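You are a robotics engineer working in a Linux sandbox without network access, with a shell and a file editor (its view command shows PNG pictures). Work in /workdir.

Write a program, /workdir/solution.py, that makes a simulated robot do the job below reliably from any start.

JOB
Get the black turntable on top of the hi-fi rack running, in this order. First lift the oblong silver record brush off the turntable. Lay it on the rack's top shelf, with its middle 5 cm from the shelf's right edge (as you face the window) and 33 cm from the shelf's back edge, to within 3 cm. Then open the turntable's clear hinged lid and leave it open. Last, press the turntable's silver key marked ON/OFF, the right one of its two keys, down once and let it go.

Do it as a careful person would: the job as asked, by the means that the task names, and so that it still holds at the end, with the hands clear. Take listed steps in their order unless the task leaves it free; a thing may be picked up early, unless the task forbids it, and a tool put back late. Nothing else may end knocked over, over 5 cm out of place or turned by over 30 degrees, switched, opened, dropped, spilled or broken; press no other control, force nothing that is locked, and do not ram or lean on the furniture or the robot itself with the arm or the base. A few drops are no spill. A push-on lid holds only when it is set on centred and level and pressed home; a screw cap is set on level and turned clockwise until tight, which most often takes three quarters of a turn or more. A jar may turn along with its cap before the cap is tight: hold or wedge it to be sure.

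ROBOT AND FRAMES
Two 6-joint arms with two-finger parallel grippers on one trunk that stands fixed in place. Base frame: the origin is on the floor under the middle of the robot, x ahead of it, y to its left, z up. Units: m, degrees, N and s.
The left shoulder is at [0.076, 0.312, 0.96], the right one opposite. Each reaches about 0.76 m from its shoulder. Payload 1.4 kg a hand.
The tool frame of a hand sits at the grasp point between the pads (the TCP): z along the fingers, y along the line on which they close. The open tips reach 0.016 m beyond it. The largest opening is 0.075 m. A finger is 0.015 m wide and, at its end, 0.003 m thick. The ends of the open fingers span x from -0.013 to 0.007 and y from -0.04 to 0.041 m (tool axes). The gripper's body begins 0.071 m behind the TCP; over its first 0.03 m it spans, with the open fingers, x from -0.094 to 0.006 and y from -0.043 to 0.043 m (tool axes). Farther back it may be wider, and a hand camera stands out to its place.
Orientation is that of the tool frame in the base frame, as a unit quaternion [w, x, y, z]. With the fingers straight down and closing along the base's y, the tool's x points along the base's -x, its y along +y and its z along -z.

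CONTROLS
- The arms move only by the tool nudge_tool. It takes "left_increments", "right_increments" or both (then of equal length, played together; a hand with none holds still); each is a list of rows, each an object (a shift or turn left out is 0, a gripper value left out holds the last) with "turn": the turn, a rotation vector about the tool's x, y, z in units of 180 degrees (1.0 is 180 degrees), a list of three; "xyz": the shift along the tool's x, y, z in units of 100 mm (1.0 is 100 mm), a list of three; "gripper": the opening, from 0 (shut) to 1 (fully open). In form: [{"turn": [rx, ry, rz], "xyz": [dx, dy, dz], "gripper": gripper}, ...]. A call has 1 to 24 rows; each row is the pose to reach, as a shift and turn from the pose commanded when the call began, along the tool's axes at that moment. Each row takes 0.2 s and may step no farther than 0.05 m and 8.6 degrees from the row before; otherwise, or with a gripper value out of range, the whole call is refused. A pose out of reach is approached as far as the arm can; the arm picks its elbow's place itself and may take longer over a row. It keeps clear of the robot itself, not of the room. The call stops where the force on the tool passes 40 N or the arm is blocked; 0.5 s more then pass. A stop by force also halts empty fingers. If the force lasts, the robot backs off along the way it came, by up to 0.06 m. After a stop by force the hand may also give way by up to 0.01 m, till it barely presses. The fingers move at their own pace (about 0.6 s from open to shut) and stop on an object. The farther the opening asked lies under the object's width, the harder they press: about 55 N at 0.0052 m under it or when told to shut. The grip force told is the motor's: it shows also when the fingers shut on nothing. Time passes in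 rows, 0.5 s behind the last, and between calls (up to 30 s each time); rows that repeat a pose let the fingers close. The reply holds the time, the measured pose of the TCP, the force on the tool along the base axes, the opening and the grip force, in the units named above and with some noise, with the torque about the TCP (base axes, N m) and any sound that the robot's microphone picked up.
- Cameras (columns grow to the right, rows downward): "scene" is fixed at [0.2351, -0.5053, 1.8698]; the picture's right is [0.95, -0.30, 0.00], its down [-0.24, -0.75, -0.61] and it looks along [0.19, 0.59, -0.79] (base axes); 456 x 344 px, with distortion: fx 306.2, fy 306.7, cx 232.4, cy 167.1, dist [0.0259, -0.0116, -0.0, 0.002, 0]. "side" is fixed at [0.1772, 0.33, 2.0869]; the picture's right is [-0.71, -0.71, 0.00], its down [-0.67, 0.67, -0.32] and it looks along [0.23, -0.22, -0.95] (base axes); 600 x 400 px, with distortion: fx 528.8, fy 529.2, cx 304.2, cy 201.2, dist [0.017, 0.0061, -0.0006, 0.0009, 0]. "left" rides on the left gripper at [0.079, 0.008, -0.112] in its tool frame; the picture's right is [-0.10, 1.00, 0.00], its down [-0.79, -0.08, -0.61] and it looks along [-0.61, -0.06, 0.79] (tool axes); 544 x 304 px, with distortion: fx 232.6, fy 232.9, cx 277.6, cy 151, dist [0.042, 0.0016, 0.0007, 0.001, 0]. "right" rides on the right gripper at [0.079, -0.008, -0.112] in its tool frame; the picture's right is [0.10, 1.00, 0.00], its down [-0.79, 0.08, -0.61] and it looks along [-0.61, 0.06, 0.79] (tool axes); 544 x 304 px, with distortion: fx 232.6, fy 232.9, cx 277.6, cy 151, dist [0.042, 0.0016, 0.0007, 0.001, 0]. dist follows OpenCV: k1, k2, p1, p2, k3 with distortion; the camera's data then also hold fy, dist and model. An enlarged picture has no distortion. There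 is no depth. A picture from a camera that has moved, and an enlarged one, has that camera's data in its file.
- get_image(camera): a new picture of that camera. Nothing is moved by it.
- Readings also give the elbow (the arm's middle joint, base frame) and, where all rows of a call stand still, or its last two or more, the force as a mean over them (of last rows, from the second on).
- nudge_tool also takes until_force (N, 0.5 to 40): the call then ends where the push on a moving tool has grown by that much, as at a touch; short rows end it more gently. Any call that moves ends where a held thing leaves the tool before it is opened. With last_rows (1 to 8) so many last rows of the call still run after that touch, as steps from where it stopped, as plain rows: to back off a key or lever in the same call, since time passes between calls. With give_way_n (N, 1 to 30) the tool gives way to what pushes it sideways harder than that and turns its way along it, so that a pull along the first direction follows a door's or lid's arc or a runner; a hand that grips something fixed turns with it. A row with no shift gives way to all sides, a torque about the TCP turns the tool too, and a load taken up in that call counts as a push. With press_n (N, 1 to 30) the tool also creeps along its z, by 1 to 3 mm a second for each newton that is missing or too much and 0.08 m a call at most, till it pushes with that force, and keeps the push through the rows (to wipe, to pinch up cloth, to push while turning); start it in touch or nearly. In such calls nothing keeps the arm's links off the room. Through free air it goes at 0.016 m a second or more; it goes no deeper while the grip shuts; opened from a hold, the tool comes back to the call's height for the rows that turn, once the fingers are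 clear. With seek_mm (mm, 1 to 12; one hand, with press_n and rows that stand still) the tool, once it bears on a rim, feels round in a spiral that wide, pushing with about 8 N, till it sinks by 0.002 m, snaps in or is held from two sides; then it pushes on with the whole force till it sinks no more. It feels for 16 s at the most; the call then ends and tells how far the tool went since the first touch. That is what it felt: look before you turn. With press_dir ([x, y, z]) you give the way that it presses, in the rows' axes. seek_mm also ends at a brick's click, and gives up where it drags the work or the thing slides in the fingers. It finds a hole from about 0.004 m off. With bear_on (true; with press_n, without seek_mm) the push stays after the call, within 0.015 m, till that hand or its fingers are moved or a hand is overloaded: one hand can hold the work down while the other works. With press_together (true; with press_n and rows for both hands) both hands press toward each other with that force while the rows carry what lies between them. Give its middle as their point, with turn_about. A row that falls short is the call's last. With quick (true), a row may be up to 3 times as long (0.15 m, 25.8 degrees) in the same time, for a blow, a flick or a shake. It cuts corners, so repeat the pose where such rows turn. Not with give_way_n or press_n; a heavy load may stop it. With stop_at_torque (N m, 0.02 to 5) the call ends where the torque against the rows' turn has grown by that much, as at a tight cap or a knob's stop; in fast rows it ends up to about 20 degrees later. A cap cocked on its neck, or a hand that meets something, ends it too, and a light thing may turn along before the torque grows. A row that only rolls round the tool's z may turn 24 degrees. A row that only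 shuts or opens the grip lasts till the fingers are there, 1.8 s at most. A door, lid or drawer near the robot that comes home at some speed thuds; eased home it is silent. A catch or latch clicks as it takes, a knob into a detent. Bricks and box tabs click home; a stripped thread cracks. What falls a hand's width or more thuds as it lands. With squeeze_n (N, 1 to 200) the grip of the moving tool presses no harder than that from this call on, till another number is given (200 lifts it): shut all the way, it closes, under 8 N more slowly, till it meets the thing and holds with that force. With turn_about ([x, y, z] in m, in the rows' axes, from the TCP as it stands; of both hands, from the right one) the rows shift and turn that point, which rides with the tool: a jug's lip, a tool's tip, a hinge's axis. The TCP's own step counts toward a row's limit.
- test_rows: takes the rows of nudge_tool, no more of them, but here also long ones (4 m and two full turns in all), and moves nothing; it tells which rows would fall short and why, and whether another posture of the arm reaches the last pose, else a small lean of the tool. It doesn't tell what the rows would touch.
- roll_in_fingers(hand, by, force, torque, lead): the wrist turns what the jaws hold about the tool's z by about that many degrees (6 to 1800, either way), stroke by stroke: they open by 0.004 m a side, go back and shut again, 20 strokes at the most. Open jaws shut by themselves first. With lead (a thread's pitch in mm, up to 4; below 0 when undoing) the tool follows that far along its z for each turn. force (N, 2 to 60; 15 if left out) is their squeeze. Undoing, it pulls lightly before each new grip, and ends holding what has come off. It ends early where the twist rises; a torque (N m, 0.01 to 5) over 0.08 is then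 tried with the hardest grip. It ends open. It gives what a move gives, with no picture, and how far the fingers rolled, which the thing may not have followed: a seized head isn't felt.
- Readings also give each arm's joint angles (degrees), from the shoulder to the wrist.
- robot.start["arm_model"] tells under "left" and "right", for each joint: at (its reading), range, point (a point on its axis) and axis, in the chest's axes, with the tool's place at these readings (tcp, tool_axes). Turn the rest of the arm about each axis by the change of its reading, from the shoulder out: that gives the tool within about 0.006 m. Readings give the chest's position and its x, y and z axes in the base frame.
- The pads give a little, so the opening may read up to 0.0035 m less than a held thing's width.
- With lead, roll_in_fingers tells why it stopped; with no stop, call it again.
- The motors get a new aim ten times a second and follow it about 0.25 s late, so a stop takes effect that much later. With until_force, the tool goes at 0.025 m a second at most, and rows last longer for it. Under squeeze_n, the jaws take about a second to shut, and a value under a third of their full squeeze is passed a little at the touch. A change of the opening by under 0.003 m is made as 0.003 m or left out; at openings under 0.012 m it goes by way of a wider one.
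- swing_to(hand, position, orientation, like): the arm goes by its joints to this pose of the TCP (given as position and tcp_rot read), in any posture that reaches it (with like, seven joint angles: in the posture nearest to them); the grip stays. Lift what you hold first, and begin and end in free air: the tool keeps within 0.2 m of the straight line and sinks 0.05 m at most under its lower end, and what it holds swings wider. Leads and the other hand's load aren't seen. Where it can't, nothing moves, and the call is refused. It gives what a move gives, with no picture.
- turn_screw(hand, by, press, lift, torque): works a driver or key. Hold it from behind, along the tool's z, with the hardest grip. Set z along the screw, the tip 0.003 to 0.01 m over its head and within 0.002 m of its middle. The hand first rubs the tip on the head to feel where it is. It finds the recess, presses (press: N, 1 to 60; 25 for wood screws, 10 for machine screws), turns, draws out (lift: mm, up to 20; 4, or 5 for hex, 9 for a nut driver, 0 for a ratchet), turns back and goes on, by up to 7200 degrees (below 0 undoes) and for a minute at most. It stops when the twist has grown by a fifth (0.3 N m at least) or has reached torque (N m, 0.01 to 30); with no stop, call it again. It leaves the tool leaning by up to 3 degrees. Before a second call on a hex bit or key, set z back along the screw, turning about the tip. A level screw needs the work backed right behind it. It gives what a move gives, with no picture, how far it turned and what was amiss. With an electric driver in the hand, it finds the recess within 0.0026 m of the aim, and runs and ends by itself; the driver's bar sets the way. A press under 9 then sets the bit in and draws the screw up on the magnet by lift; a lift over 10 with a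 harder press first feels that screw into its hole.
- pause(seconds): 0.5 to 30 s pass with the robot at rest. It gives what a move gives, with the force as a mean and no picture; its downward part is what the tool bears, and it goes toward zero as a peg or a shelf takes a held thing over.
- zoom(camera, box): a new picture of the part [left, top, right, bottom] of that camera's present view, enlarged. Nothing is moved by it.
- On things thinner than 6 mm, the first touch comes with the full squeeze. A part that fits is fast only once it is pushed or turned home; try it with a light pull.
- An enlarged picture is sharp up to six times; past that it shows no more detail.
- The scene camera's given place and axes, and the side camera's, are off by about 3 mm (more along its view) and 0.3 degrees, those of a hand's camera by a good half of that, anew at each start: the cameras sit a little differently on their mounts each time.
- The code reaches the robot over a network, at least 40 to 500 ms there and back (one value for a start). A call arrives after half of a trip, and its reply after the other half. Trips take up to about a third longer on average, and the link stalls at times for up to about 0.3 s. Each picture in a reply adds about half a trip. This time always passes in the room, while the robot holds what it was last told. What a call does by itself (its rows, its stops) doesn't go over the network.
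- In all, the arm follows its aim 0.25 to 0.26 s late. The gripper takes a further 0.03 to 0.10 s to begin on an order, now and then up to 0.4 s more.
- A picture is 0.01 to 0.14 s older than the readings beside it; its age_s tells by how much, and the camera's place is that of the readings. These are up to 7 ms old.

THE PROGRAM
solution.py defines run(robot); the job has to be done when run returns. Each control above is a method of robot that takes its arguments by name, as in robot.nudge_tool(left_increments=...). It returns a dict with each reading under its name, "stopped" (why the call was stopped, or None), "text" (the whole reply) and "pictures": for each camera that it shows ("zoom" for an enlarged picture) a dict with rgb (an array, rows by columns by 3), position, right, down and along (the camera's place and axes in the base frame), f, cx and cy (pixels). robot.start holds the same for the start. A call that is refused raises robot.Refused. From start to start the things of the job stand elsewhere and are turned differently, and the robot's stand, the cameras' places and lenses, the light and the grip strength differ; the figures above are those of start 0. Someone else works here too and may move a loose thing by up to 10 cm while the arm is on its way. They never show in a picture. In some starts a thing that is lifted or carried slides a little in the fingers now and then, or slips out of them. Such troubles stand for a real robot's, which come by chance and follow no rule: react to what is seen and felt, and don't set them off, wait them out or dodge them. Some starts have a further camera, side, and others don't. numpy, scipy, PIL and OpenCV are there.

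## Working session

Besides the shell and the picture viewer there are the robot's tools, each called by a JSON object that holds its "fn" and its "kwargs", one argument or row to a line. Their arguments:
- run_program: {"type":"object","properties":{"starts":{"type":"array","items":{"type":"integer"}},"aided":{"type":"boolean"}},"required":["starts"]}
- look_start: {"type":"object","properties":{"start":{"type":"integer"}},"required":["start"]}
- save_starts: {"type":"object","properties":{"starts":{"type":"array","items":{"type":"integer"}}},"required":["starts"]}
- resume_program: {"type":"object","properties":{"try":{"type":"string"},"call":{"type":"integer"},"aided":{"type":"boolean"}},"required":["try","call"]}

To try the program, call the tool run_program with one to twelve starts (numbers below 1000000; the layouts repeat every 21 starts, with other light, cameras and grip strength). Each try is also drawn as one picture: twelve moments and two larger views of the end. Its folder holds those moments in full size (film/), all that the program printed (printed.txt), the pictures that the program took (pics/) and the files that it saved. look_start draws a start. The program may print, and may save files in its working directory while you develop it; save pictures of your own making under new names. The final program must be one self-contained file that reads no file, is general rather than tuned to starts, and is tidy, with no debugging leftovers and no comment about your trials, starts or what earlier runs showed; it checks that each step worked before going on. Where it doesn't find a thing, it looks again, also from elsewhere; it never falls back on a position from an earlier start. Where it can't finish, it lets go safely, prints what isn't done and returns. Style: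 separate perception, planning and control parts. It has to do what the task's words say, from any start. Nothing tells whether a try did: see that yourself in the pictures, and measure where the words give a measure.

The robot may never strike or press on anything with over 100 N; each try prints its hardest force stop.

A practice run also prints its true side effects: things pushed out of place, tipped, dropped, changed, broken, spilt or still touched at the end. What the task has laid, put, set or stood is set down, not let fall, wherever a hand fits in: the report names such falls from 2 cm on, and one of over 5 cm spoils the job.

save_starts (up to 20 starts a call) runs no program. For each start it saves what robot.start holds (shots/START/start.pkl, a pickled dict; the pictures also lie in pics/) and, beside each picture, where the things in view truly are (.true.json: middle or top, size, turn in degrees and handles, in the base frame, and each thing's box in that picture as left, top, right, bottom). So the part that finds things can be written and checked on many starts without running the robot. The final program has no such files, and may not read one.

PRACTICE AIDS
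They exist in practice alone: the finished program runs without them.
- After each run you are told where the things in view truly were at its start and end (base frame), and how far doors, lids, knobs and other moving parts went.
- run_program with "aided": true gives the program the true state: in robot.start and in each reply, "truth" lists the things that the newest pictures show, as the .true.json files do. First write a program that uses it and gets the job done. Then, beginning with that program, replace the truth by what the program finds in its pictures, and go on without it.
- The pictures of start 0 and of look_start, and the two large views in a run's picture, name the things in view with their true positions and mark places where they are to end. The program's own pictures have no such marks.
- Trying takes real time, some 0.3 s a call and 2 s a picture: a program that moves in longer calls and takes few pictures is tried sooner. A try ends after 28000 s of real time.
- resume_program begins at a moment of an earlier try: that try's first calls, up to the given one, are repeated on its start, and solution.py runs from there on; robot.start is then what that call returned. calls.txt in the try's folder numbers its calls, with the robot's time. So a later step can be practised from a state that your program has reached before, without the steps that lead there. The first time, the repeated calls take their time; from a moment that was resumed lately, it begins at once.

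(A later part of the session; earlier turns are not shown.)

```bash
cd /workdir && cat src/4_control.py
```

```text
# --------------------------------------------------------------------------------------------------
# Control
# --------------------------------------------------------------------------------------------------

ON_LID = (LID_X, LID_Y, LID_TOP)  # the two areas in which the brush may lie
ON_SHELF = (SHELF_X, (SHELF_Y[0], PLINTH_Y[0]), SHELF_TOP)
LID_SWEEP = ((LID_X[0], 0.25), LID_Y, (PLINTH_TOP, 1.30))  # the room through which the lid swings


class Blocked(Unfinished):
    """A move ended before its goal."""


class Arm:
    """Moves one arm. Its joints are springs: the force on the tool follows from how far they lag their aim."""

    def __init__(self, robot, side):
        self.robot, self.side, self.reading = robot, side, robot.start
        self.kinematics = Kinematics(robot.start, side)
        self.aim = self.joints
        self.grip = None  # how the fingers have been shut on the brush

    @property
    def joints(self):
        return np.array(self.reading[self.side + "_joint angles"], float)[JOINTS]

    @property
    def opening(self):
        return self.reading[self.side + "_opening"]

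    @property
    def holds_brush(self):
        return self.grip is not None and BRUSH_WIDTH - 0.008 < self.opening < BRUSH_HEIGHT + 0.008

    def place_of(self, tool_point=np.zeros(3), joints=None):
        return moved(self.kinematics.forward(self.joints if joints is None else joints), [tool_point])[0]

    def lag(self):
        return self.place_of() - self.place_of(joints=self.aim)

    def force(self, tool_point):
        """The force with which a point of the tool pushes."""
        weights = np.array([1, 1, 1, 4, 6, 6.0])
        torques = STIFFNESS * np.radians(self.aim - self.joints)
        jacobian = self.kinematics.jacobian(self.joints, tool_point)
        return np.linalg.lstsq(jacobian.T * weights[:, None], torques * weights, rcond=None)[0]

    def follow(self, route, step=0.03, opening=None, **options):
        """Pass through the route's joint angles, in rows no longer than the step."""
        way = [self.aim]
        for goal in self.kinematics.limited(route):
            poses = self.kinematics.forward(np.linspace(way[-1], goal, 9))
            shifts, turns = relative(poses[:-1], poses[1:])
            rows = 8 * max(np.linalg.norm(shifts, axis=1).max() / step, np.linalg.norm(turns, axis=1).max() / 6)
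            way.extend(np.linspace(way[-1], goal, int(rows) + 2)[1:])
        gripper = {} if opening is None else {"gripper": opening / WIDEST}
        for first in range(1, len(way), 24):
            part = np.array(way[first:first + 24])
            shifts, turns = relative(self.kinematics.forward(self.aim), self.kinematics.forward(part))
            rows = [{"xyz": (shift * 10).tolist(), "turn": (angle / 180).tolist(), **gripper}
                    for shift, angle in zip(shifts, turns)]
            self.reading = self.robot.nudge_tool(**{self.side + "_increments": rows}, **options)
            self.aim = part[-1]
            reason = self.reading["stopped"] or next((key for key in self.reading if "out of reach" in key), None)
            if reason:
                self.aim = self.joints
                raise Blocked(f"the {self.side} arm stopped: {reason}")

    def move(self, route, **options):
        """Follow a route through free air and check that the hand has arrived."""
        self.follow(route, **options)
        if np.linalg.norm(self.lag()) > 0.025:
            self.relax()
            raise Blocked(f"the {self.side} hand was held up on its way")

    def push(self, joints, tool_point, force, step):
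        """Go to the joint angles while pushing with a force: aim so much farther as the springs give."""
        torques = self.kinematics.jacobian(joints, tool_point).T @ force
        self.follow([joints + np.degrees(torques / STIFFNESS)], step)

    def relax(self):
        self.follow([self.joints], 0.01)

    def take(self, grip):
        self.grip = grip
        self.follow([self.aim] * 2, opening=0, squeeze_n=30)

    def release(self, opening):
        self.follow([self.aim] * 2, opening=opening)
        self.grip = None


def relative(origins, poses):
    """The shifts and rotation vectors (degrees) that lead from poses to others, in the first ones' axes."""
    steps = np.linalg.inv(origins) @ poses
    return steps[:, :3, 3], Rotation.from_matrix(steps[:, :3, :3]).as_rotvec(degrees=True)


class Eyes:
    """Takes pictures and hands them on as views in the deck frame."""

    def __init__(self, robot, arms):
        self.robot, self.arms = robot, arms
        self.overviews = {name: picture for name, picture in robot.start["pictures"].items() if name not in SIDES}
        self.frames = {name: np.eye(4) for name in self.overviews}  # the deck frame as each camera sees it
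        self.frame = np.eye(4)

    def robot_balls(self):
        balls = [arm.kinematics.balls(arm.joints, arm.opening) for arm in self.arms.values()]
        return np.vstack([centres for centres, _ in balls]), np.concatenate([radii for _, radii in balls])

    def places(self):
        return [View(self.overviews[name], frame).eye for name, frame in self.frames.items()]

    def overview(self, name):
        self.overviews[name] = self.robot.get_image(camera=name)["pictures"][name]
        return View(self.overviews[name], self.frames[name], self.robot_balls())

    def close_up(self, name, xs, ys, zs):
        """A fixed camera's enlarged view of a part of the room."""
        frame = self.frames[name]
        box = View(self.overviews[name], frame).zoom_box(grid(xs, ys, zs))
        return View(self.robot.zoom(camera=name, box=box)["pictures"]["zoom"], frame, self.robot_balls())

    def close_ups(self, xs, ys, zs):
        return [self.close_up(name, xs, ys, zs) for name in self.frames]

    def from_hand(self, side):
        return View(self.robot.get_image(camera=side)["pictures"][side], self.frame)


def around(middle, half):
    return middle - half, middle + half


class Job:
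    def __init__(self, robot):
        self.robot = robot
        self.arms = {side: Arm(robot, side) for side in SIDES}
        self.eyes = Eyes(robot, self.arms)
        self.goal = self.brush = self.shut_views = None
        self.lid_angle = 0.0
        self.resting = set()
        self.misses = []  # places at which a hand has not found the brush

    @property
    def models(self):
        return {side: arm.kinematics for side, arm in self.arms.items()}

    # ---- getting about

    def obstacles(self):
        return furniture() + [solid_lid(self.lid_angle)] + ([brush_box(self.brush)] if self.brush else [])

    def travel(self, arm, joints, opening=None):
        self.resting.discard(arm.side)
        width = max(arm.opening, opening or 0)
        arm.move(plan_route(arm.kinematics, arm.aim, joints, width, self.obstacles()), opening=opening)

    def rest(self, sides=SIDES, rank=0):
        for side in sides:
            if rank or side not in self.resting:
                arm = self.arms[side]
                self.travel(arm, plan_rest(arm.kinematics, self.eyes.places(), self.obstacles(), rank))
                self.resting.add(side)

    def employ(self, side):
        """The arm of that side, once the other is out of its way."""
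        self.rest([other for other in SIDES if other != side])
        return self.arms[side]

    # ---- finding the turntable and the shelf

    def survey(self):
        for attempt in range(4):
            found = {name: find_deck(self.eyes.overview(name)) for name in self.eyes.frames}
            found = {name: params for name, (params, quality) in found.items() if quality > 0.9}
            if found:
                break
            for arm in self.arms.values():
                arm.move(folded([arm.aim[0], -30 * attempt]))
        else:
            raise Unfinished("the turntable was not found")
        self.adopt({name: flat_pose(x, y, 0, yaw) for name, (x, y, yaw) in found.items()})
        self.rest()
        frames = {}
        for name, frame in self.eyes.frames.items():
            view = self.eyes.close_up(name, PLINTH_X, PLINTH_Y, (PLINTH_TOP, LID_TOP))
            (x, y, yaw), _ = refine_deck(view, (0, 0, 0))
            frames[name] = frame @ flat_pose(x, y, 0, yaw)
        self.adopt(frames)
        for attempt in range(1, 4):
            back, right, quality = find_shelf(self.eyes.close_ups(SHELF_X, SHELF_Y, [SHELF_TOP]))
            if quality > 0.3:
                self.goal = Place(back - GOAL_FROM_BACK, right + GOAL_FROM_RIGHT, SHELF_TOP, 0)
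                return
            self.rest(rank=attempt)
        raise Unfinished("the shelf's edges were not found")

    def adopt(self, frames):
        """Work in the mean of the deck frames that the cameras have found."""
        weights = [View(self.eyes.overviews[name], frame).axes[2, 2] ** 4 for name, frame in frames.items()]
        mean = np.average(list(frames.values()), 0, weights)
        frame = flat_pose(mean[0, 3], mean[1, 3], 0, np.degrees(np.arctan2(mean[1, 0], mean[0, 0])))
        for arm in self.arms.values():
            arm.kinematics = arm.kinematics.seen_from(np.linalg.inv(self.eyes.frame) @ frame)
        self.eyes.frames, self.eyes.frame = frames, frame

    # ---- the brush

    def look_near(self, place, half):
        """The brush near a place, or None."""
        views = self.eyes.close_ups(around(place.x, half + 0.07), around(place.y, half + 0.07), [place.z + 0.02])
        xs, ys, support = ON_LID if place.z > PLINTH_TOP else ON_SHELF
        xs, ys = np.clip(around(place.x, half), *xs), np.clip(around(place.y, half), *ys)
        found, quality = find_brush(views, xs, ys, support)
        return found if quality > 0.42 else None

    def look_for_brush(self):
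        """Search the shut lid and the shelf beside it. Places that have proved empty come last."""
        for attempt in range(4):
            self.rest(rank=attempt)
            views = self.eyes.close_ups(PLINTH_X, (SHELF_Y[0], LID_Y[1]), (SHELF_TOP, LID_TOP))
            areas = [ON_SHELF] if self.lid_angle else [ON_LID, ON_SHELF]
            found = [self.look_near(find_brush(views, *area)[0], 0.03) for area in areas]
            if any(found):
                return min(filter(None, found), key=self.misses_at)
        raise Unfinished("the brush was not found")

    def misses_at(self, place):
        return sum(miss.z == place.z and apart(miss, place) < 0.015 for miss in self.misses)

    def brush_offset(self, arm):
        """How far off its supposed place the hand's camera sees the brush, or None."""
        yaw = heading(arm.kinematics.forward(arm.joints))
        facing = self.brush._replace(yaw=yaw + wrapped(self.brush.yaw - yaw, 180))
        offset, quality = find_brush_end(self.eyes.from_hand(arm.side), facing)
        return offset if quality > 1.15 else None

    def lay_brush_aside(self):
        found = self.brush
        for _ in range(12):
            self.brush = found or self.look_for_brush()
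            try:
                found = self.shift_brush()
            except Blocked as trouble:
                print(trouble)
                self.let_go()
                found = None
            if found and found.z == SHELF_TOP and apart(found, self.goal) < 0.55 * GOAL_TOLERANCE:
                self.brush = found
                return
        raise Unfinished("the brush could not be laid in its place")

    def keep_brush_in_place(self):
        self.rest()
        seen = self.look_near(self.brush, 0.03) or self.look_near(self.brush, 0.12)
        if seen and apart(seen, self.goal) > 0.8 * GOAL_TOLERANCE:
            self.brush = seen
            self.lay_brush_aside()

    def shift_brush(self):
        """Take the brush toward the goal. Gives its new place, or None if it has to be searched for."""
        target = self.goal._replace(x=self.goal.x - 0.007, y=self.goal.y - 0.005)  # the hand yields as it touches down
        transfer = plan_transfer(self.models, self.brush, target, self.lid_angle)
        arm = self.employ(transfer.side)
        self.travel(arm, carry_route(arm.kinematics, transfer)[0], opening_at(self.brush))
        offset = self.brush_offset(arm)
        if offset is not None:
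            transfer = corrected(transfer, offset)
        is_there = offset is not None or self.misses_at(self.brush)  # or the fixed cameras have seen it there twice
        if not (is_there and self.take_brush(arm, transfer)):
            self.misses.append(self.brush)
            return None
        if not self.carry_brush(arm, transfer):
            return None
        stands = self.brush_offset(arm) is not None
        self.rest()
        return self.look_near(self.brush, 0.04) or (self.brush if stands else None)

    def take_brush(self, arm, transfer):
        take, grip = transfer.take, transfer.grip
        hover = carry_route(arm.kinematics, transfer)[0]
        low = arm.kinematics.inverse(hand_pose(grip_point(take, grip), take.yaw, grip.pitch))[0]
        arm.follow([hover, hover, low], 0.012)
        if arm.lag()[2] < 0.018:
            arm.take(grip)
            if arm.holds_brush:
                return True
            arm.release(opening_at(take))
        arm.move([hover], step=0.015)
        return False

    def carry_brush(self, arm, transfer):
        """Lift the brush, carry it and set it down: where it was, if it has slid. Gives False if it was lost."""
        route = carry_route(arm.kinematics, transfer)
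        before = self.eyes.from_hand(arm.side)
        try:
            arm.move(route[:1], step=0.015)
            if brush_slid(before, self.eyes.from_hand(arm.side), transfer.take):
                print("the brush has slid in the fingers")
            elif arm.holds_brush:
                arm.move(route[1:], step=0.02)
        except Blocked as trouble:
            print(trouble)
            nearest = np.abs(route - arm.joints).max(1).argmin()
            arm.move(route[nearest::-1], step=0.02)
        held = arm.holds_brush
        self.let_go()
        return held

    def let_go(self):
        for arm in self.arms.values():
            if arm.holds_brush:
                self.set_down(arm)
            arm.grip = None

    def set_down(self, arm):
        """Lower the brush till it stands, which shows in the hand no longer sinking; let go and rise."""
        hover, grip = arm.aim, arm.grip
        self.brush = place = place_below(arm.kinematics.forward(hover), grip)
        point, level = grip_point(place, grip), arm.place_of()[2]
        for height in np.arange(min(arm.place_of(joints=hover)[2], level) - point[2] - 0.004, -0.04, -0.006):
            try:
                arm.follow([reach(arm.kinematics, point + [0, 0, height], place.yaw, grip.pitch)[0]], 0.004)
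            except Blocked:
                break
            before, level = level, arm.place_of()[2]
            if before - level < 0.002 and arm.lag()[2] > 0.012 + 0.4 * np.clip(level - point[2], 0, 0.03):
                break
        arm.relax()
        arm.release(0.052)
        arm.move([hover], step=0.015)

    # ---- the lid

    def open_lid(self):
        self.rest()
        self.shut_views = self.eyes.close_ups(*LID_SWEEP)
        for attempt in range(8):
            stroke = plan_lift(self.models, self.lid_angle) if self.lid_angle > 0.7 * RUB_ANGLE else None
            try:
                if stroke:
                    self.lift_lid(stroke)
                elif self.lid_angle < RUB_ANGLE:
                    self.rub_lid_up(22 + 4 * min(attempt, 2))
                else:
                    break
            except Blocked as trouble:
                print(trouble)
            self.lid_angle = self.look_at_lid()
            if self.lid_angle > LID_STOP - 6:
                break
        if self.lid_angle < 0.8 * LID_STOP:
            raise Unfinished("the lid would not open fully")

    def look_at_lid(self):
        self.rest()
        angle, clearness = find_lid(self.eyes.close_ups(*LID_SWEEP), self.shut_views)
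        return angle if clearness > 1.8 else 0.0

    def bear_on_lid(self, arm, stroke, angle, effort, pressure=0.0):
        """Aim at an angle of the lid, with an effort along the arc and a pressure toward the hinge."""
        now, outward = stroke_angle(arm.kinematics, stroke, arm.joints)
        inward, onward = arc_directions(stroke, now)
        joints, _ = stroke_joints(arm.kinematics, stroke, angle, outward if pressure else 0.0)
        arm.push(joints, stroke.tool_point, effort * onward + pressure * inward, 0.015)
        return stroke_angle(arm.kinematics, stroke, arm.joints)

    def touch_lid(self, arm, stroke, pressure):
        """Feel for the lid's front, then build up the pressure. Gives the stroke's angle and the front's offset."""
        for outward in np.arange(0.011, -0.03, -0.003):
            arm.follow([stroke_joints(arm.kinematics, stroke, self.lid_angle, outward)[0]], 0.004)
            if outward < 0.008 and arm.force(FINGERTIP)[0] > 11:
                break
        wall = np.inf
        for share in np.minimum(np.arange(0.7, 1.7, 0.15), 1):
            before, (angle, wall) = wall, self.bear_on_lid(arm, stroke, self.lid_angle, 0, share * pressure)
            if before - wall < 0.001 and arm.force(FINGERTIP)[0] > 0.6 * pressure:
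                break
        return angle, wall

    def rub_lid_up(self, pressure):
        stroke = plan_rub(self.models)
        arm = self.employ(stroke.side)
        self.travel(arm, stroke_joints(arm.kinematics, stroke, self.lid_angle, 0.025)[0], 0)
        try:
            (angle, wall), effort = self.touch_lid(arm, stroke, pressure), 0.0
            for _ in range(30):
                target = angle + 2
                angle, outward = self.bear_on_lid(arm, stroke, target, effort, pressure)
                if angle > stroke.last or outward < min(wall - 0.012, -0.015):
                    break
                effort = np.clip(effort + 0.4 * (target - angle), 0, 0.7 * pressure)
        finally:
            self.lid_angle = max(stroke_angle(arm.kinematics, stroke, arm.joints)[0], 0)
            arm.relax()
            arm.follow([stroke_joints(arm.kinematics, stroke, self.lid_angle, 0.035)[0]], 0.012)

    def lift_lid(self, stroke):
        arm = self.employ(stroke.side)
        under = stroke_joints(arm.kinematics, stroke, stroke.first - 5)[0]
        self.travel(arm, withdrawn(arm.kinematics, under, self.lid_angle), 0)
        arm.move(straight(arm.kinematics, arm.aim, under), step=0.02)
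        try:
            angle, effort = stroke.first - 4, 0.0
            for _ in range(40):
                before, target = angle, min(angle + 4, stroke.last)
                angle, _ = self.bear_on_lid(arm, stroke, target, effort)
                resistance = arm.force(stroke.tool_point) @ arc_directions(stroke, angle)[1]
                at_stop = angle < before + 0.5 and resistance > (12 if angle > LID_STOP - 8 else 25)
                if angle > stroke.last - 1.5 or at_stop:
                    break
                effort = np.clip(effort + 0.4 * (target - angle), 0, 20)
        finally:
            self.lid_angle = max(stroke_angle(arm.kinematics, stroke, arm.joints)[0], self.lid_angle)
            arm.relax()
            under = stroke_joints(arm.kinematics, stroke, min(self.lid_angle, stroke.last) - 5)[0]
            outside = withdrawn(arm.kinematics, under, self.lid_angle)
            arm.follow([under] + straight(arm.kinematics, under, outside), 0.02)

    # ---- the key

    def platter_turns(self):
        """True or False, or None where no camera shows the label well."""
        label = (around(0, 0.09), around(0, 0.09), [RECORD_TOP])
        for name in self.eyes.frames:
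            views = [self.eyes.close_up(name, *label) for _ in range(2)]
            self.robot.pause(seconds=0.5)  # uneven gaps, so that not all are whole turns of the platter
            views.append(self.eyes.close_up(name, *label))
            verdicts = [label_turned(first, second) for first, second in combinations(views, 2)]
            if None not in verdicts:
                return any(verdicts)
        return None

    def switch_on(self):
        for attempt in range(3):
            clicked = False
            try:
                clicked = self.press_key(0.02 + 0.01 * attempt)
            except Blocked as trouble:
                print(trouble)
            self.rest()
            turning = self.platter_turns()
            if turning or (clicked and turning is None):
                return
            if turning is None:
                raise Unfinished("it cannot be seen whether the turntable runs")
        raise Unfinished("the turntable did not start")

    def press_key(self, look_height):
        """Find the key with the hand's camera and press ever harder till it clicks. Gives whether it did."""
        boxes = furniture() + lid_boxes(self.lid_angle) + [brush_box(self.brush)]
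        side, yaw, pitch = plan_press(self.models, boxes)
        arm = self.employ(side)

        def over(place, height):
            return arm.kinematics.inverse(hand_pose(place + [0, 0, height], yaw, pitch, FINGERTIP))[0]

        hover, key = over(START_KEY, 0.06), START_KEY
        self.travel(arm, hover, 0)
        for height in (look_height + 0.02, look_height):
            arm.move([over(key, height)], step=0.01)
            key, quality = find_start_key(self.eyes.from_hand(side))
            if quality < 0.9:
                arm.move([hover])
                raise Blocked("the hand's camera did not find the ON/OFF key")
        offset = np.zeros(3)
        for height in (0.012, 0.006):
            arm.follow([over(key - offset, height)], 0.004)
            offset += 0.7 * (arm.place_of(FINGERTIP) - key) * [1, 1, 0]
        clicked = False
        try:
            for force in np.arange(3, 31, 3):
                arm.push(over(key - offset, -0.004), FINGERTIP, [0, 0, -force], 0.003)
                if clicked:
                    break
                clicked = "click" in str(arm.reading.get("heard"))
        finally:
            arm.follow([over(key, 0.02), hover], 0.015)
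        return clicked

    def give_up(self):
        try:
            self.let_go()
            if self.goal:
                self.rest()
        except (Unfinished, self.robot.Refused) as trouble:
            print(f"The arms stay where they are: {trouble}.")


def run(robot):
    job = Job(robot)
    steps = [("find the turntable", job.survey),
             ("lay the brush on the shelf", job.lay_brush_aside),
             ("open the lid", job.open_lid),
             ("check the brush", job.keep_brush_in_place),
             ("press the ON/OFF key", job.switch_on),
             ("check the brush at the end", job.keep_brush_in_place)]
    for done, (_, step) in enumerate(steps):
        try:
            step()
        except (Unfinished, robot.Refused) as trouble:
            print(f"Stopped: {trouble}. Not done: {', '.join(name for name, _ in steps[done:])}.")
            job.give_up()
            return
    print("Done: the brush lies on the shelf, the lid is open and the turntable runs.")
```

```bash
cd /workdir && ls runs/022_start2024 runs/022_start2026 && cat runs/022_start2024/printed.txt; cat runs/022_start2026/printed.txt; ls runs/022_start2026/pics | head -150 | tr '\n' ' '; echo; head -60 runs/022_start2026/calls.txt | cut -c1-200
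```

```text
runs/022_start2024:
calls.txt
film
film.png
pics
printed.txt
solution.py

runs/022_start2026:
calls.txt
film
film.png
pics
printed.txt
solution.py
Stopped: the lid would not open fully. Not done: open the lid, check the brush, press the ON/OFF key, check the brush at the end.
Stopped: the brush could not be laid in its place. Not done: lay the brush on the shelf, open the lid, check the brush, press the ON/OFF key, check the brush at the end.
000_left.json 000_left.png 000_right.json 000_right.png 000_scene.json 000_scene.png 000_side.json 000_side.png 001_scene.json 001_scene.png 002_side.json 002_side.png 006_zoom.json 006_zoom.png 007_zoom.json 007_zoom.png 008_zoom.json 008_zoom.png 009_zoom.json 009_zoom.png 010_zoom.json 010_zoom.png 011_zoom.json 011_zoom.png 012_zoom.json 012_zoom.png 013_zoom.json 013_zoom.png 015_zoom.json 015_zoom.png 016_zoom.json 016_zoom.png 019_right.json 019_right.png 025_zoom.json 025_zoom.png 026_zoom.json 026_zoom.png 027_zoom.json 027_zoom.png 028_zoom.json 028_zoom.png 029_zoom.json 029_zoom.png 030_zoom.json 030_zoom.png 033_right.json 033_right.png 039_zoom.json 039_zoom.png 040_zoom.json 040_zoom.png 041_zoom.json 041_zoom.png 042_zoom.json 042_zoom.png 043_zoom.json 043_zoom.png 045_zoom.json 045_zoom.png 048_right.json 048_right.png 054_zoom.json 054_zoom.png 055_zoom.json 055_zoom.png 056_zoom.json 056_zoom.png 057_zoom.json 057_zoom.png 058_zoom.json 058_zoom.png 059_zoom.json 059_zoom.png 062_right.json 062_right.png 068_zoom.json 068_zoom.png 069_zoom.json 069_zoom.png 070_zoom.json 070_zoom.png 071_zoom.json 071_zoom.png 072_zoom.json 072_zoom.png 073_zoom.json 073_zoom.png 077_right.json 077_right.png 082_zoom.json 082_zoom.png 083_zoom.json 083_zoom.png 084_zoom.json 084_zoom.png 086_zoom.json 086_zoom.png 087_zoom.json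 087_zoom.png 088_zoom.json 088_zoom.png 091_right.json 091_right.png 096_zoom.json 096_zoom.png 097_zoom.json 097_zoom.png 098_zoom.json 098_zoom.png 099_zoom.json 099_zoom.png 100_zoom.json 100_zoom.png 101_zoom.json 101_zoom.png 104_right.json 104_right.png 109_zoom.json 109_zoom.png 110_zoom.json 110_zoom.png 111_zoom.json 111_zoom.png 112_zoom.json 112_zoom.png 113_zoom.json 113_zoom.png 114_zoom.json 114_zoom.png 117_right.json 117_right.png 122_zoom.json 122_zoom.png 123_zoom.json 123_zoom.png 124_zoom.json 124_zoom.png 125_zoom.json 125_zoom.png 126_zoom.json 126_zoom.png 127_zoom.json 127_zoom.png 130_right.json 130_right.png 135_zoom.json 135_zoom.png 136_zoom.json 136_zoom.png 
1 0.2 s get_image
2 1.1 s get_image
3 5.0 s nudge_tool
4 7.4 s nudge_tool
5 7.7 s zoom
6 8.2 s zoom
7 8.6 s zoom
8 9.1 s zoom
9 9.6 s zoom
10 10.0 s zoom
11 12.1 s zoom
12 12.5 s zoom
13 13.7 s zoom
14 14.2 s zoom
15 20.1 s nudge_tool
16 20.3 s get_image
17 23.4 s nudge_tool
18 25.6 s nudge_tool
19 31.3 s nudge_tool
20 31.5 s zoom
21 32.0 s zoom
22 34.0 s zoom
23 34.5 s zoom
24 35.8 s zoom
25 36.2 s zoom
26 42.3 s nudge_tool
27 42.6 s get_image
28 45.6 s nudge_tool
29 48.0 s nudge_tool
30 53.6 s nudge_tool
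31 53.9 s zoom
32 54.4 s zoom
33 57.1 s zoom
34 57.5 s zoom
35 59.0 s zoom
36 59.4 s zoom
37 65.5 s nudge_tool
38 65.8 s get_image
39 68.9 s nudge_tool
40 71.1 s nudge_tool
41 76.7 s nudge_tool
42 77.0 s zoom
43 77.4 s zoom
44 79.4 s zoom
45 79.8 s zoom
46 80.9 s zoom
47 81.3 s zoom
48 87.6 s nudge_tool
49 87.8 s get_image
50 90.9 s nudge_tool
51 93.1 s nudge_tool
52 98.7 s nudge_tool
53 99.0 s zoom
54 99.5 s zoom
55 102.0 s zoom
56 102.5 s zoom
57 103.8 s zoom
58 104.2 s zoom
59 110.4 s nudge_tool
60 110.7 s get_image
```

```bash
cd /workdir && cat dev/show.py dev/env.py dev/aid.py dev/build.sh; ls dev
```

```text
import sys,glob,cv2
sys.path.insert(0,'/workdir/dev')
from common import *
d=sys.argv[1]; pat=sys.argv[2] if len(sys.argv)>2 else ''; n=int(sys.argv[3]) if len(sys.argv)>3 else 3
import re
fs=[f for f in sorted(glob.glob(f'/workdir/runs/{d}/pics/*.png')) if re.search(pat,os.path.basename(f))]
print([os.path.basename(f) for f in fs])
save('/workdir/v/show.png',grid([lab(cv2.imread(f)[:,:,::-1],os.path.basename(f)[:-4]) for f in fs],n))
import glob,sys,time,pickle,json,os
from common import load,truth,deck_T,pic_file,save,lab,gam
from common import grid as mosaic
exec(''.join(open(f).read() for f in sorted(glob.glob('/workdir/src/[1-4]_*.py'))))
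np.set_printoptions(precision=3,suppress=True,linewidth=170)
def draw(view,pts,col=(0,255,0),im=None):
    im=np.ascontiguousarray(view.picture['rgb']).copy() if im is None else im
    for p in view.pixels(np.asarray(pts).reshape(-1,3)):
        if np.abs(p).max()<5000: cv2.circle(im,(int(round(p[0])),int(round(p[1]))),1,col,-1)
    return im


# ===== development logging (not part of the final program) =====
import pickle, time, traceback
_LOG=[]; _STATE={'truth':{},'n':0,'job':None,'t':0}
def _truth(r):
    for t in r.get('truth',[]) or []: _STATE['truth'][t['name']]=t
def _M():
    l=_STATE['truth'].get('turntable lid')
    if l is None: return None
    a=np.array(l['axis']); a=a/np.linalg.norm(a); u=np.array([a[1],-a[0],0])
    M=np.eye(4); M[:3,0]=u; M[:3,1]=a; M[:2,3]=(np.array(l['pivot'])-0.182*u+0.05*a)[:2]; return M
def _tr():
    M=_M()
    if M is None: return None
    T=_STATE['truth']; b=T.get('carbon record brush'); y0=np.degrees(np.arctan2(M[1,0],M[0,0]))
    return dict(M=M,brush=np.r_[moved(np.linalg.inv(M),[b['centre']])[0],wrapped(b['yaw']-y0,180),b['tilt']] if b else None,lid=T['turntable lid']['now'],key=T.get('black turntable start key',{}).get('now'))
_out=open('trace.txt','w')
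def _p(*a): print('%3d %5.1f'%(_STATE['n'],_STATE['t']),*a,file=_out,flush=True)
def _f(x,k=1000): return '['+' '.join('%.0f'%(v*k) for v in x)+']'
def _ts():
    t=_tr()
    return '' if not t or t['brush'] is None else ' | b'+_f(t['brush'][:3])+_f(t['brush'][3:],1)+' lid %.1f'%t['lid']
class _Proxy:
    def __init__(s,r): s._r=r; s.start=r.start; s.Refused=r.Refused; _truth(r.start)
    def __getattr__(s,n):
        f=getattr(s._r,n)
        def g(**k):
            _STATE['n']+=1; r=f(**k); _truth(r); _STATE['t']=r.get('time_s',_STATE['t']); return r
        return g
def _wrap_perception(name):
    f=globals()[name]
    def g(*a):
        r=f(*a)
        def pack(v):
            if isinstance(v,View): return ('view',)+v.made
            if isinstance(v,list): return [pack(x) for x in v]
            return tuple(v) if isinstance(v,tuple) else v
        _LOG.append((name,_STATE['n'],[pack(x) for x in a],repr(r),_tr()))
        with np.printoptions(precision=3,suppress=True,legacy='1.25'):
            if name=='find_brush': _p('  SEE brush',_f(r[0][:3]),'%.0f q%.2f'%(r[0].yaw,r[1]),_ts())
            elif name=='find_brush_end': _p('  SEE',name,_f(r[0]).replace(' ',','),'q%.2f'%r[1],_ts())
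            else: _p('  SEE',name,r,_ts())
        return r
    globals()[name]=g
_vi=View.__init__
def _vinit(s,picture,frame,robot_balls=((),())):
    _vi(s,picture,frame,robot_balls); s.made=(picture,frame,robot_balls)
View.__init__=_vinit
for _n in [n for n in list(globals()) if n.startswith('find_') or n in('label_turned','brush_slid','brush_stays')]: _wrap_perception(_n)
_fh=Eyes.from_hand
def _from_hand(s,side,*a):
    v=_fh(s,side,*a); arm=s.arms[side]; _LOG.append(('hand',_STATE['n'],[('view',)+v.made,arm.kinematics.forward(arm.joints),arm.opening,_STATE['job'].brush and tuple(_STATE['job'].brush)],'',_tr())); return v
Eyes.from_hand=_from_hand
_fo=Arm.follow
def _follow(s,route,*a,**k):
    try: _fo(s,route,*a,**k)
    finally:
        r=s.reading; T=s.kinematics.forward(s.joints)
        extra={a:b for a,b in r.items() if not any(w in a for w in ('left_','right_','chest','truth','pictures','text','stopped','time_s','joints allow'))}
        _p(s.side[0],traceback.extract_stack()[-2].name[:6],_f(T[:3,3]),'p%.0f'%np.degrees(np.arccos(-T[2,2])),'lag',_f(s.lag()),'F',_f(s.force(FINGERTIP),1),_f(r[s.side+'_wrist_force'],1),'op%.0f'%(s.opening*1000),_ts(),r['stopped'] or '',extra or '')
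Arm.follow=_follow
def _wrap_plan(name):
    f=globals()[name]
    def g(*a):
        r=f(*a)
        with np.printoptions(precision=3,suppress=True,legacy='1.25'):
            import re; _p('PLAN',re.sub(r'(\.\d{3})\d+',r'\1',repr(r)))
        return r
    globals()[name]=g
for _n in('plan_transfer','plan_rub','plan_lift','plan_press'): _wrap_plan(_n)
_ji=Job.__init__
def _jinit(s,robot):
    _ji(s,robot); _STATE['job']=s
    if NO_SIDE(robot):
        s.eyes.frames.pop('side',None); _p('NO SIDE')
Job.__init__=_jinit
_run=run
def run(robot):
    try: _run(_Proxy(robot))
    finally:
        j=_STATE['job']; M=_M()
        if M is not None:
            E=np.linalg.inv(M)@j.eyes.frame; _p('deck error',_f(E[:2,3]),'%.2f'%np.degrees(np.arctan2(E[1,0],E[0,0])),'goal',j.goal and _f(j.goal[:2]),_ts())
        pickle.dump(_LOG,open('log.pkl','wb'))
#!/bin/bash
# build.sh [dev [noside-expr]]
cd /workdir; cat src/[1-4]_*.py > solution.py
if [ "$1" = dev ]; then cat dev/aid.py >> solution.py; echo "def NO_SIDE(robot): return ${2:-False}" >> solution.py; fi
python -c "import ast;ast.parse(open('solution.py').read())"
aid.py
brief.py
build.sh
common.py
crops.py
e1.py
e2.py
e3.py
e4.py
e5.py
env.py
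forces.py
hands.py
hook1.py
judge.py
lib0.py
model0.py
show.py
sum.py
t_all.py
t_end.py
t_end2.py
t_ends.py
t_false.py
t_keyfalse.py
t_mask.py
t_perc.py
t_plan.py
t_r3.py
t_reach.py
t_rest.py
t_rest2.py
t_routes.py
t_slid.py
t_slid2.py
```

View /workdir/runs/022_start2026/film.png

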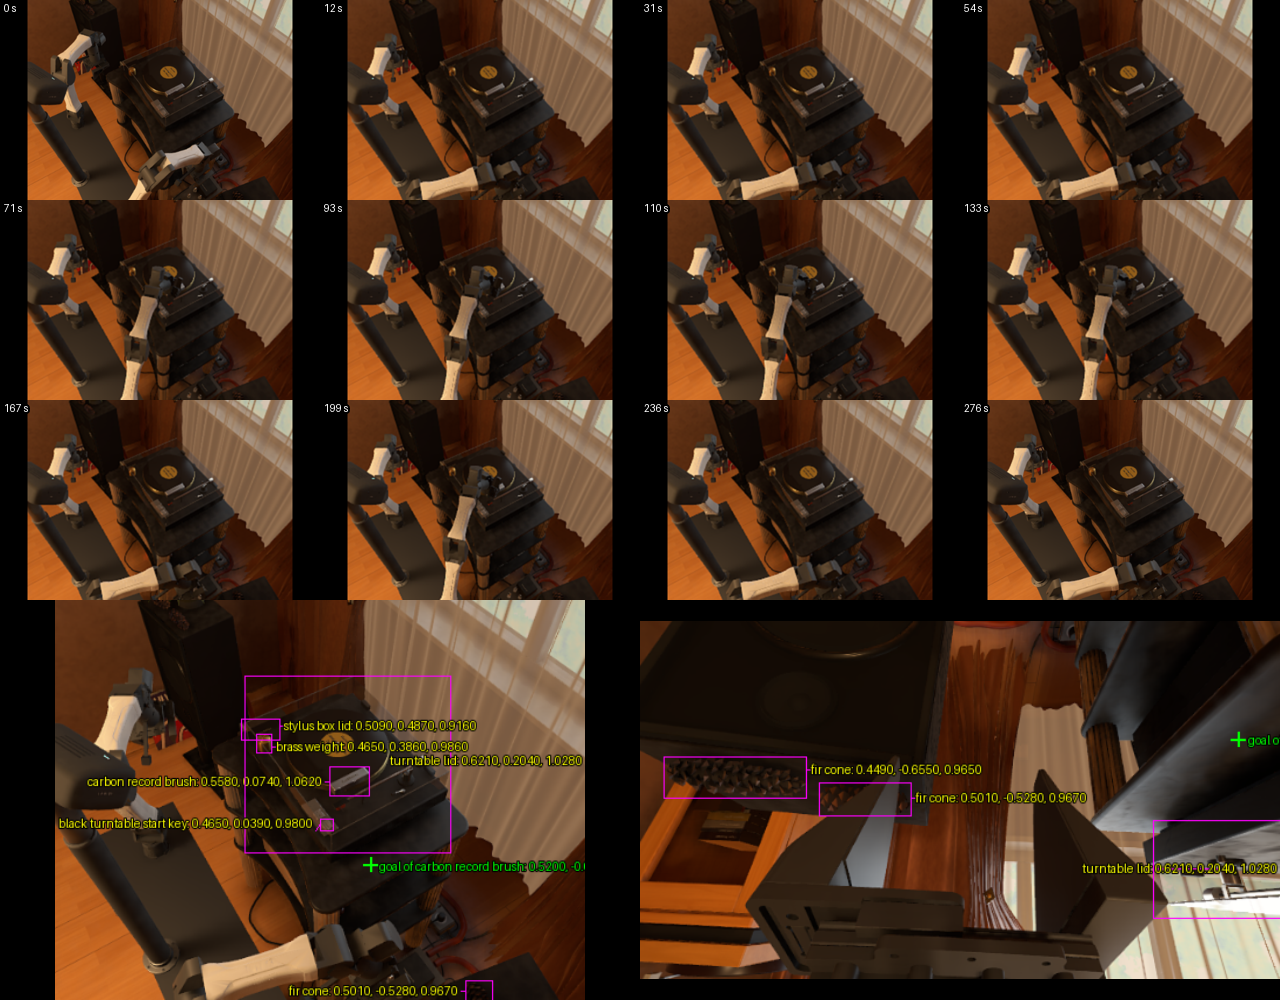

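```bash
cd /workdir && python dev/show.py 022_start2026 '^(000_s|01[0-9]|033|048|062)' 3
```

```text
['000_scene.png', '000_side.png', '010_zoom.png', '011_zoom.png', '012_zoom.png', '013_zoom.png', '015_zoom.png', '016_zoom.png', '019_right.png', '033_right.png', '048_right.png', '062_right.png']
```

View /workdir/v/show.png

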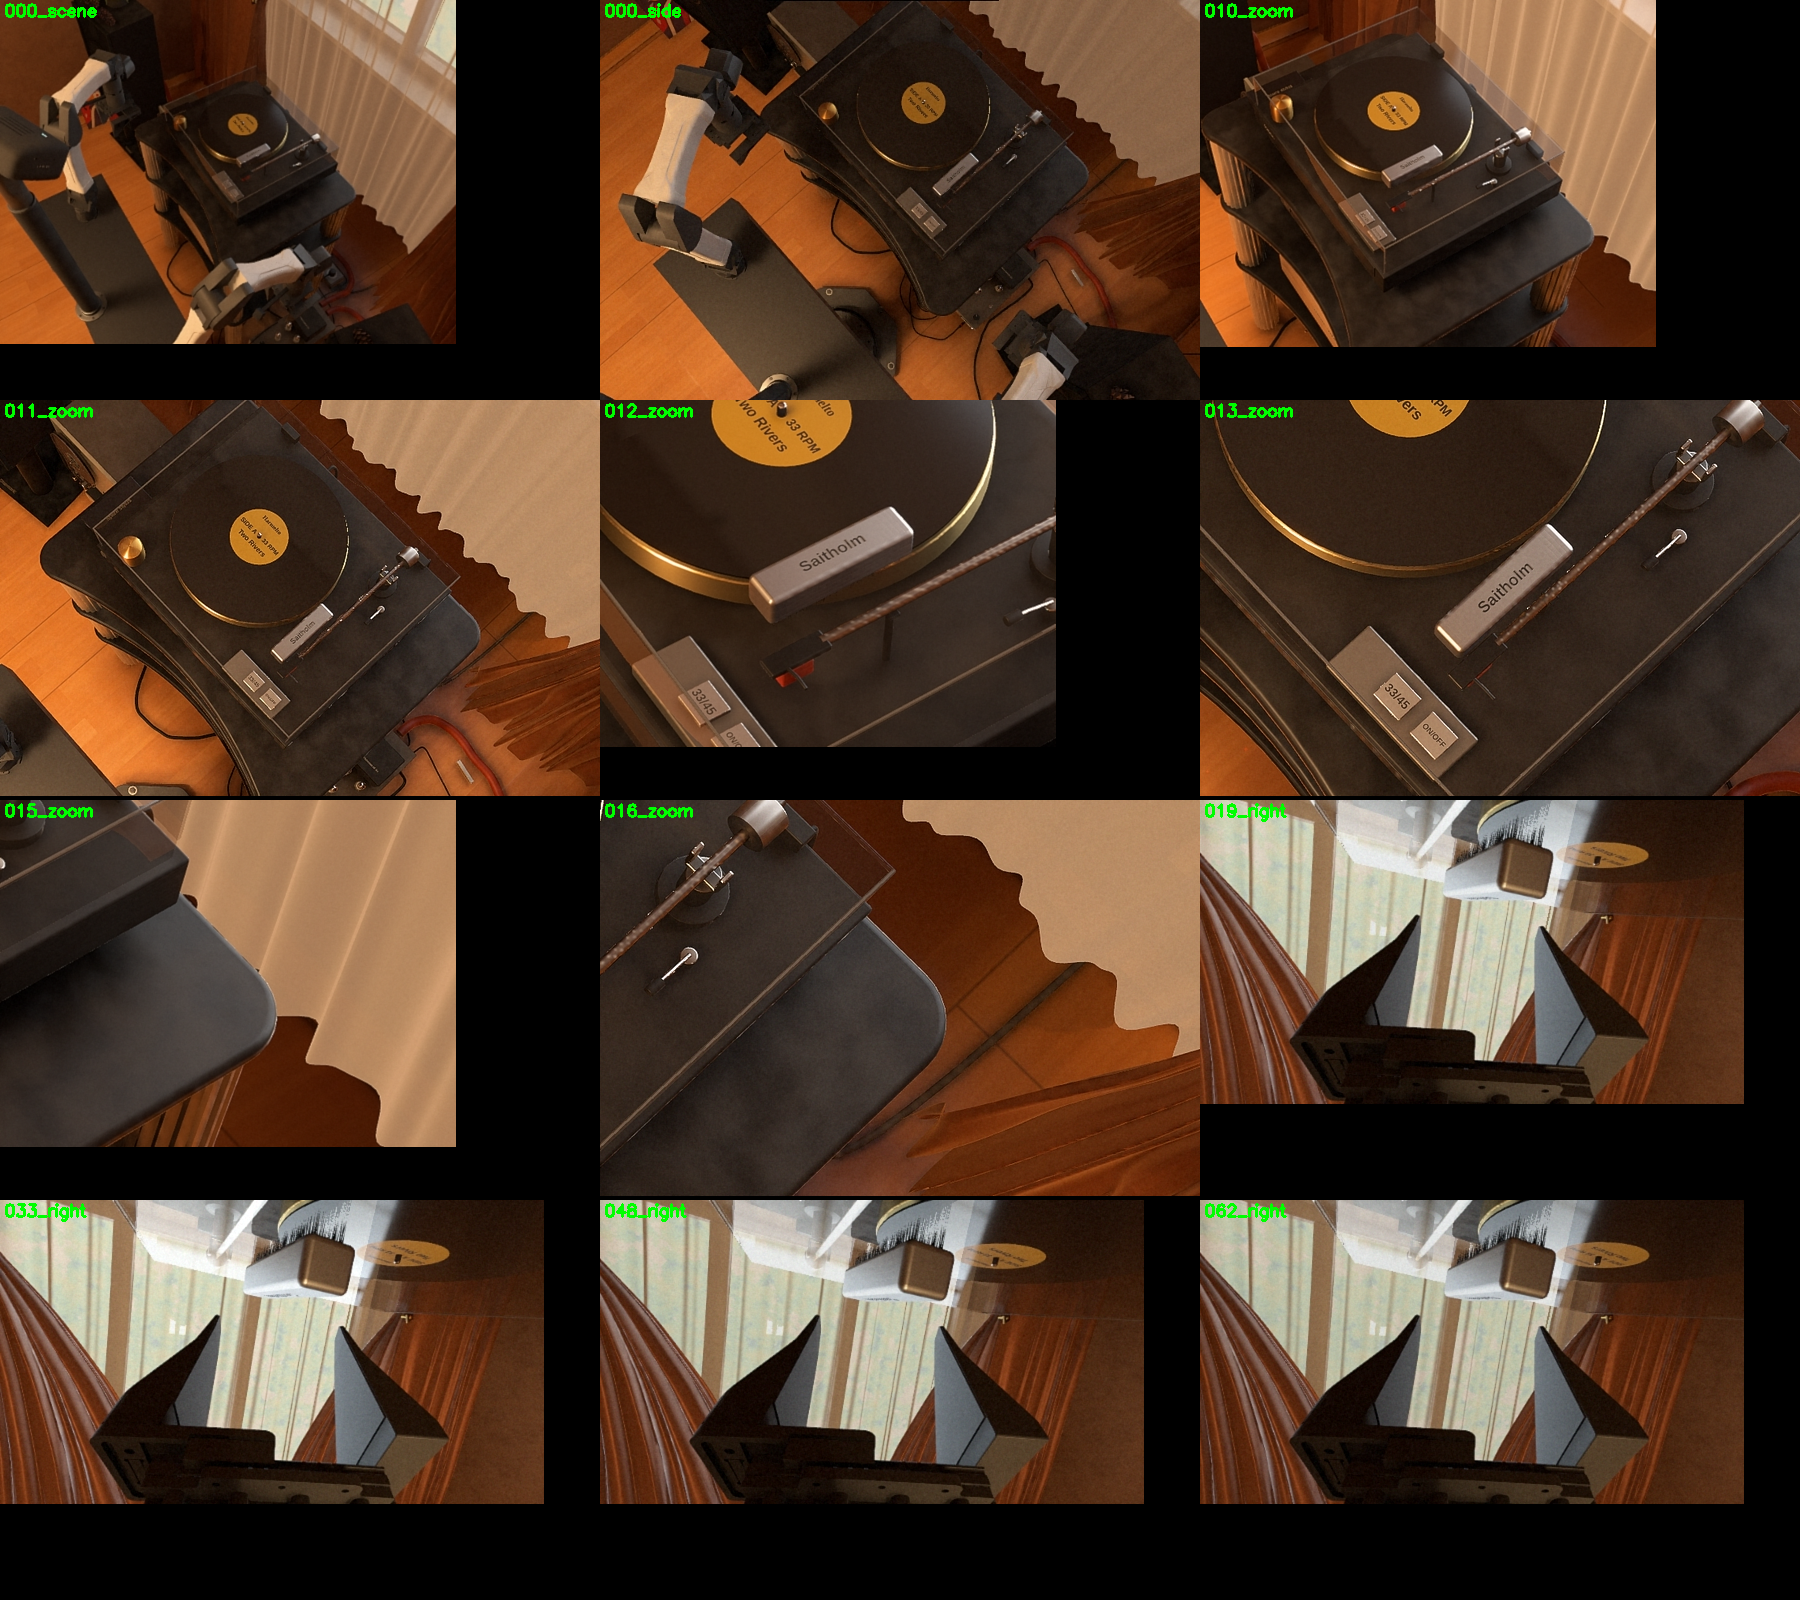

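View /workdir/runs/022_start2024/film.png

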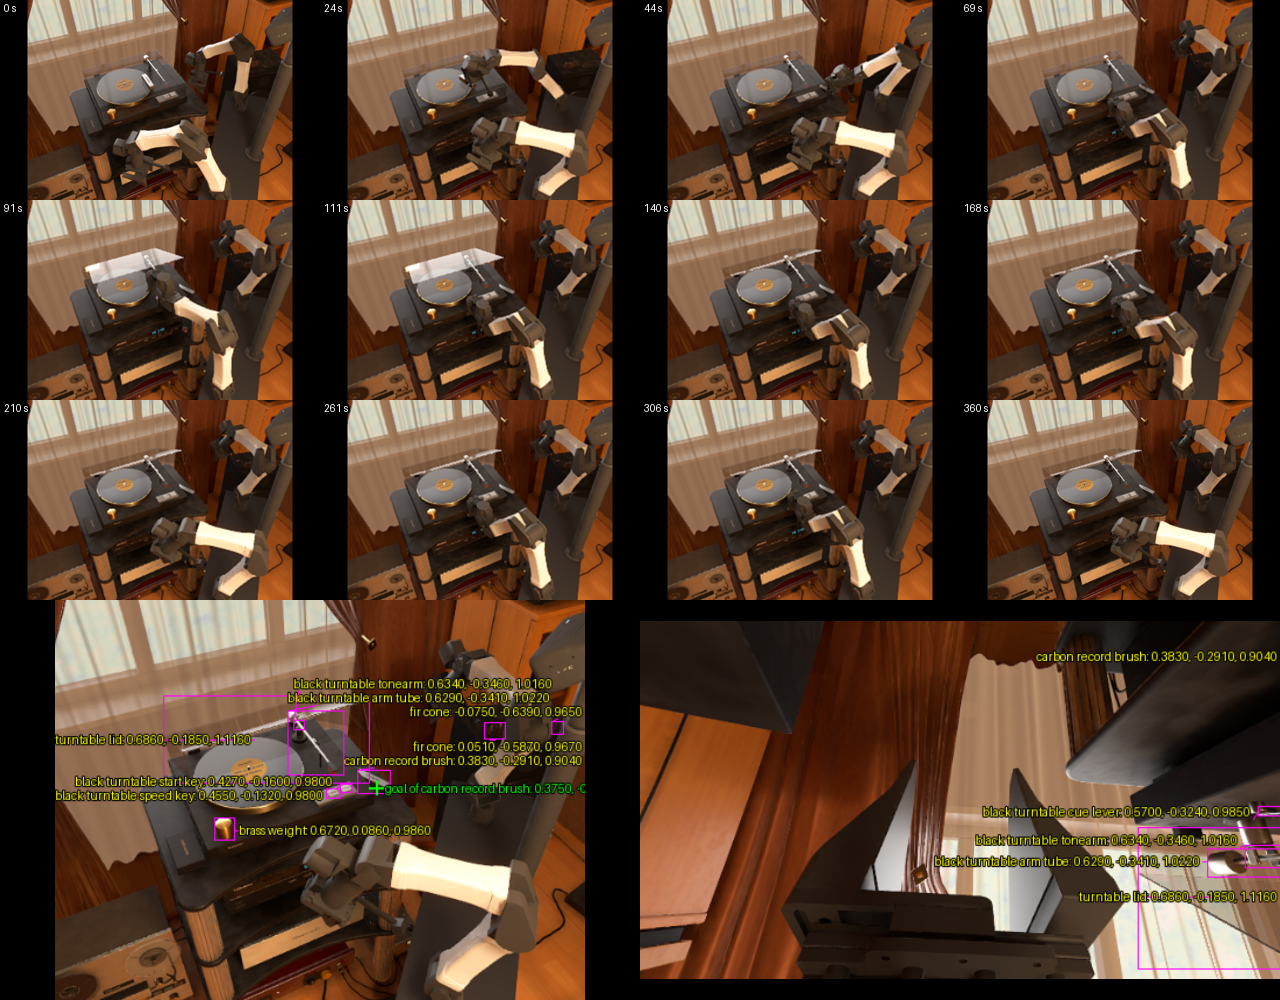

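```bash
cd /workdir && awk '{print $1,$2,$4}' runs/022_start2024/calls.txt | sed 's/nudge_tool/n/;s/zoom/Z/;s/get_image/I/' | tr '\n' ';'; echo; ls runs/022_start2024/pics | grep png | tr '\n' ' '; dev/build.sh dev
```

```text
1 0.2 I;2 1.1 I;3 3.8 n;4 6.6 n;5 6.9 Z;6 7.4 Z;7 7.9 Z;8 9.4 Z;9 10.4 Z;10 16.6 n;11 17.8 n;12 18.1 I;13 20.4 n;14 23.6 n;15 23.9 I;16 25.5 n;17 25.8 I;18 31.8 n;19 34.0 n;20 35.2 n;21 36.4 n;22 37.6 n;23 38.8 n;24 40.0 n;25 41.1 n;26 42.4 n;27 43.6 n;28 44.7 n;29 45.9 n;30 47.1 n;31 48.5 n;32 50.1 n;33 50.4 I;34 53.4 n;35 53.7 Z;36 54.3 Z;37 58.5 n;38 60.1 n;39 61.1 n;40 62.1 n;41 63.1 n;42 64.1 n;43 65.2 n;44 66.2 n;45 67.2 n;46 68.3 n;47 69.5 n;48 70.7 n;49 71.7 n;50 72.7 n;51 73.7 n;52 74.7 n;53 75.8 n;54 76.8 n;55 77.8 n;56 78.8 n;57 79.9 n;58 80.9 n;59 81.9 n;60 83.1 n;61 84.1 n;62 85.1 n;63 86.1 n;64 87.1 n;65 89.1 n;66 90.7 n;67 94.5 n;68 94.8 Z;69 99.1 n;70 100.7 n;71 101.8 n;72 102.8 n;73 103.8 n;74 104.8 n;75 105.8 n;76 106.8 n;77 107.8 n;78 108.8 n;79 109.8 n;80 110.8 n;81 111.8 n;82 112.8 n;83 113.8 n;84 115.0 n;85 116.0 n;86 117.0 n;87 118.1 n;88 119.2 n;89 120.5 n;90 121.6 n;91 122.8 n;92 124.0 n;93 126.1 n;94 129.4 n;95 133.2 n;96 133.5 Z;97 137.7 n;98 139.3 n;99 140.3 n;100 141.3 n;101 142.3 n;102 143.2 n;103 144.2 n;104 145.2 n;105 146.3 n;106 147.3 n;107 148.3 n;108 149.3 n;109 150.3 n;110 151.2 n;111 152.2 n;112 153.4 n;113 154.6 n;114 155.8 n;115 157.0 n;116 158.0 n;117 159.2 n;118 160.5 n;119 161.7 n;120 162.7 n;121 163.7 n;122 167.6 n;123 171.4 n;124 171.7 Z;125 175.9 n;126 177.6 n;127 178.6 n;128 179.5 n;129 180.6 n;130 181.6 n;131 182.5 n;132 183.6 n;133 184.6 n;134 185.6 n;135 186.6 n;136 187.6 n;137 188.5 n;138 189.5 n;139 190.5 n;140 191.7 n;141 192.9 n;142 194.2 n;143 195.4 n;144 196.6 n;145 197.8 n;146 199.0 n;147 200.0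 n;148 201.0 n;149 202.1 n;150 205.8 n;151 209.6 n;152 209.9 Z;153 214.1 n;154 215.8 n;155 216.8 n;156 217.8 n;157 218.8 n;158 219.8 n;159 220.7 n;160 221.7 n;161 222.7 n;162 223.7 n;163 224.7 n;164 225.7 n;165 226.7 n;166 227.7 n;167 228.7 n;168 229.9 n;169 231.2 n;170 232.4 n;171 233.6 n;172 234.8 n;173 236.1 n;174 237.5 n;175 238.7 n;176 239.7 n;177 243.3 n;178 247.4 n;179 247.7 Z;180 251.9 n;181 253.5 n;182 254.5 n;183 255.5 n;184 256.5 n;185 257.5 n;186 258.5 n;187 259.6 n;188 260.6 n;189 261.6 n;190 262.6 n;191 263.6 n;192 264.6 n;193 265.7 n;194 266.6 n;195 267.9 n;196 269.1 n;197 270.5 n;198 271.6 n;199 272.8 n;200 274.0 n;201 275.4 n;202 276.8 n;203 277.8 n;204 281.4 n;205 285.4 n;206 285.8 Z;207 290.0 n;208 291.6 n;209 292.6 n;210 293.6 n;211 294.6 n;212 295.6 n;213 296.6 n;214 297.6 n;215 298.6 n;216 299.6 n;217 300.6 n;218 301.6 n;219 302.6 n;220 303.6 n;221 304.6 n;222 305.8 n;223 307.0 n;224 308.3 n;225 309.5 n;226 310.6 n;227 311.9 n;228 313.1 n;229 314.3 n;230 315.3 n;231 318.7 n;232 322.5 n;233 322.8 Z;234 327.1 n;235 328.7 n;236 329.8 n;237 330.8 n;238 331.9 n;239 332.9 n;240 333.9 n;241 334.9 n;242 335.9 n;243 336.9 n;244 337.9 n;245 338.9 n;246 339.9 n;247 340.9 n;248 341.8 n;249 343.2 n;250 344.4 n;251 345.5 n;252 346.5 n;253 347.5 n;254 348.7 n;255 349.9 n;256 351.1 n;257 352.1 n;258 355.5 n;259 359.3 n;260 359.6 Z;
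000_left.png 000_right.png 000_scene.png 000_side.png 001_scene.png 002_side.png 006_zoom.png 007_zoom.png 008_zoom.png 009_zoom.png 010_zoom.png 014_right.png 018_right.png 020_right.png 040_right.png 042_zoom.png 043_zoom.png 082_zoom.png 116_zoom.png 148_zoom.png 180_zoom.png 210_zoom.png 239_zoom.png 269_zoom.png 298_zoom.png 
```

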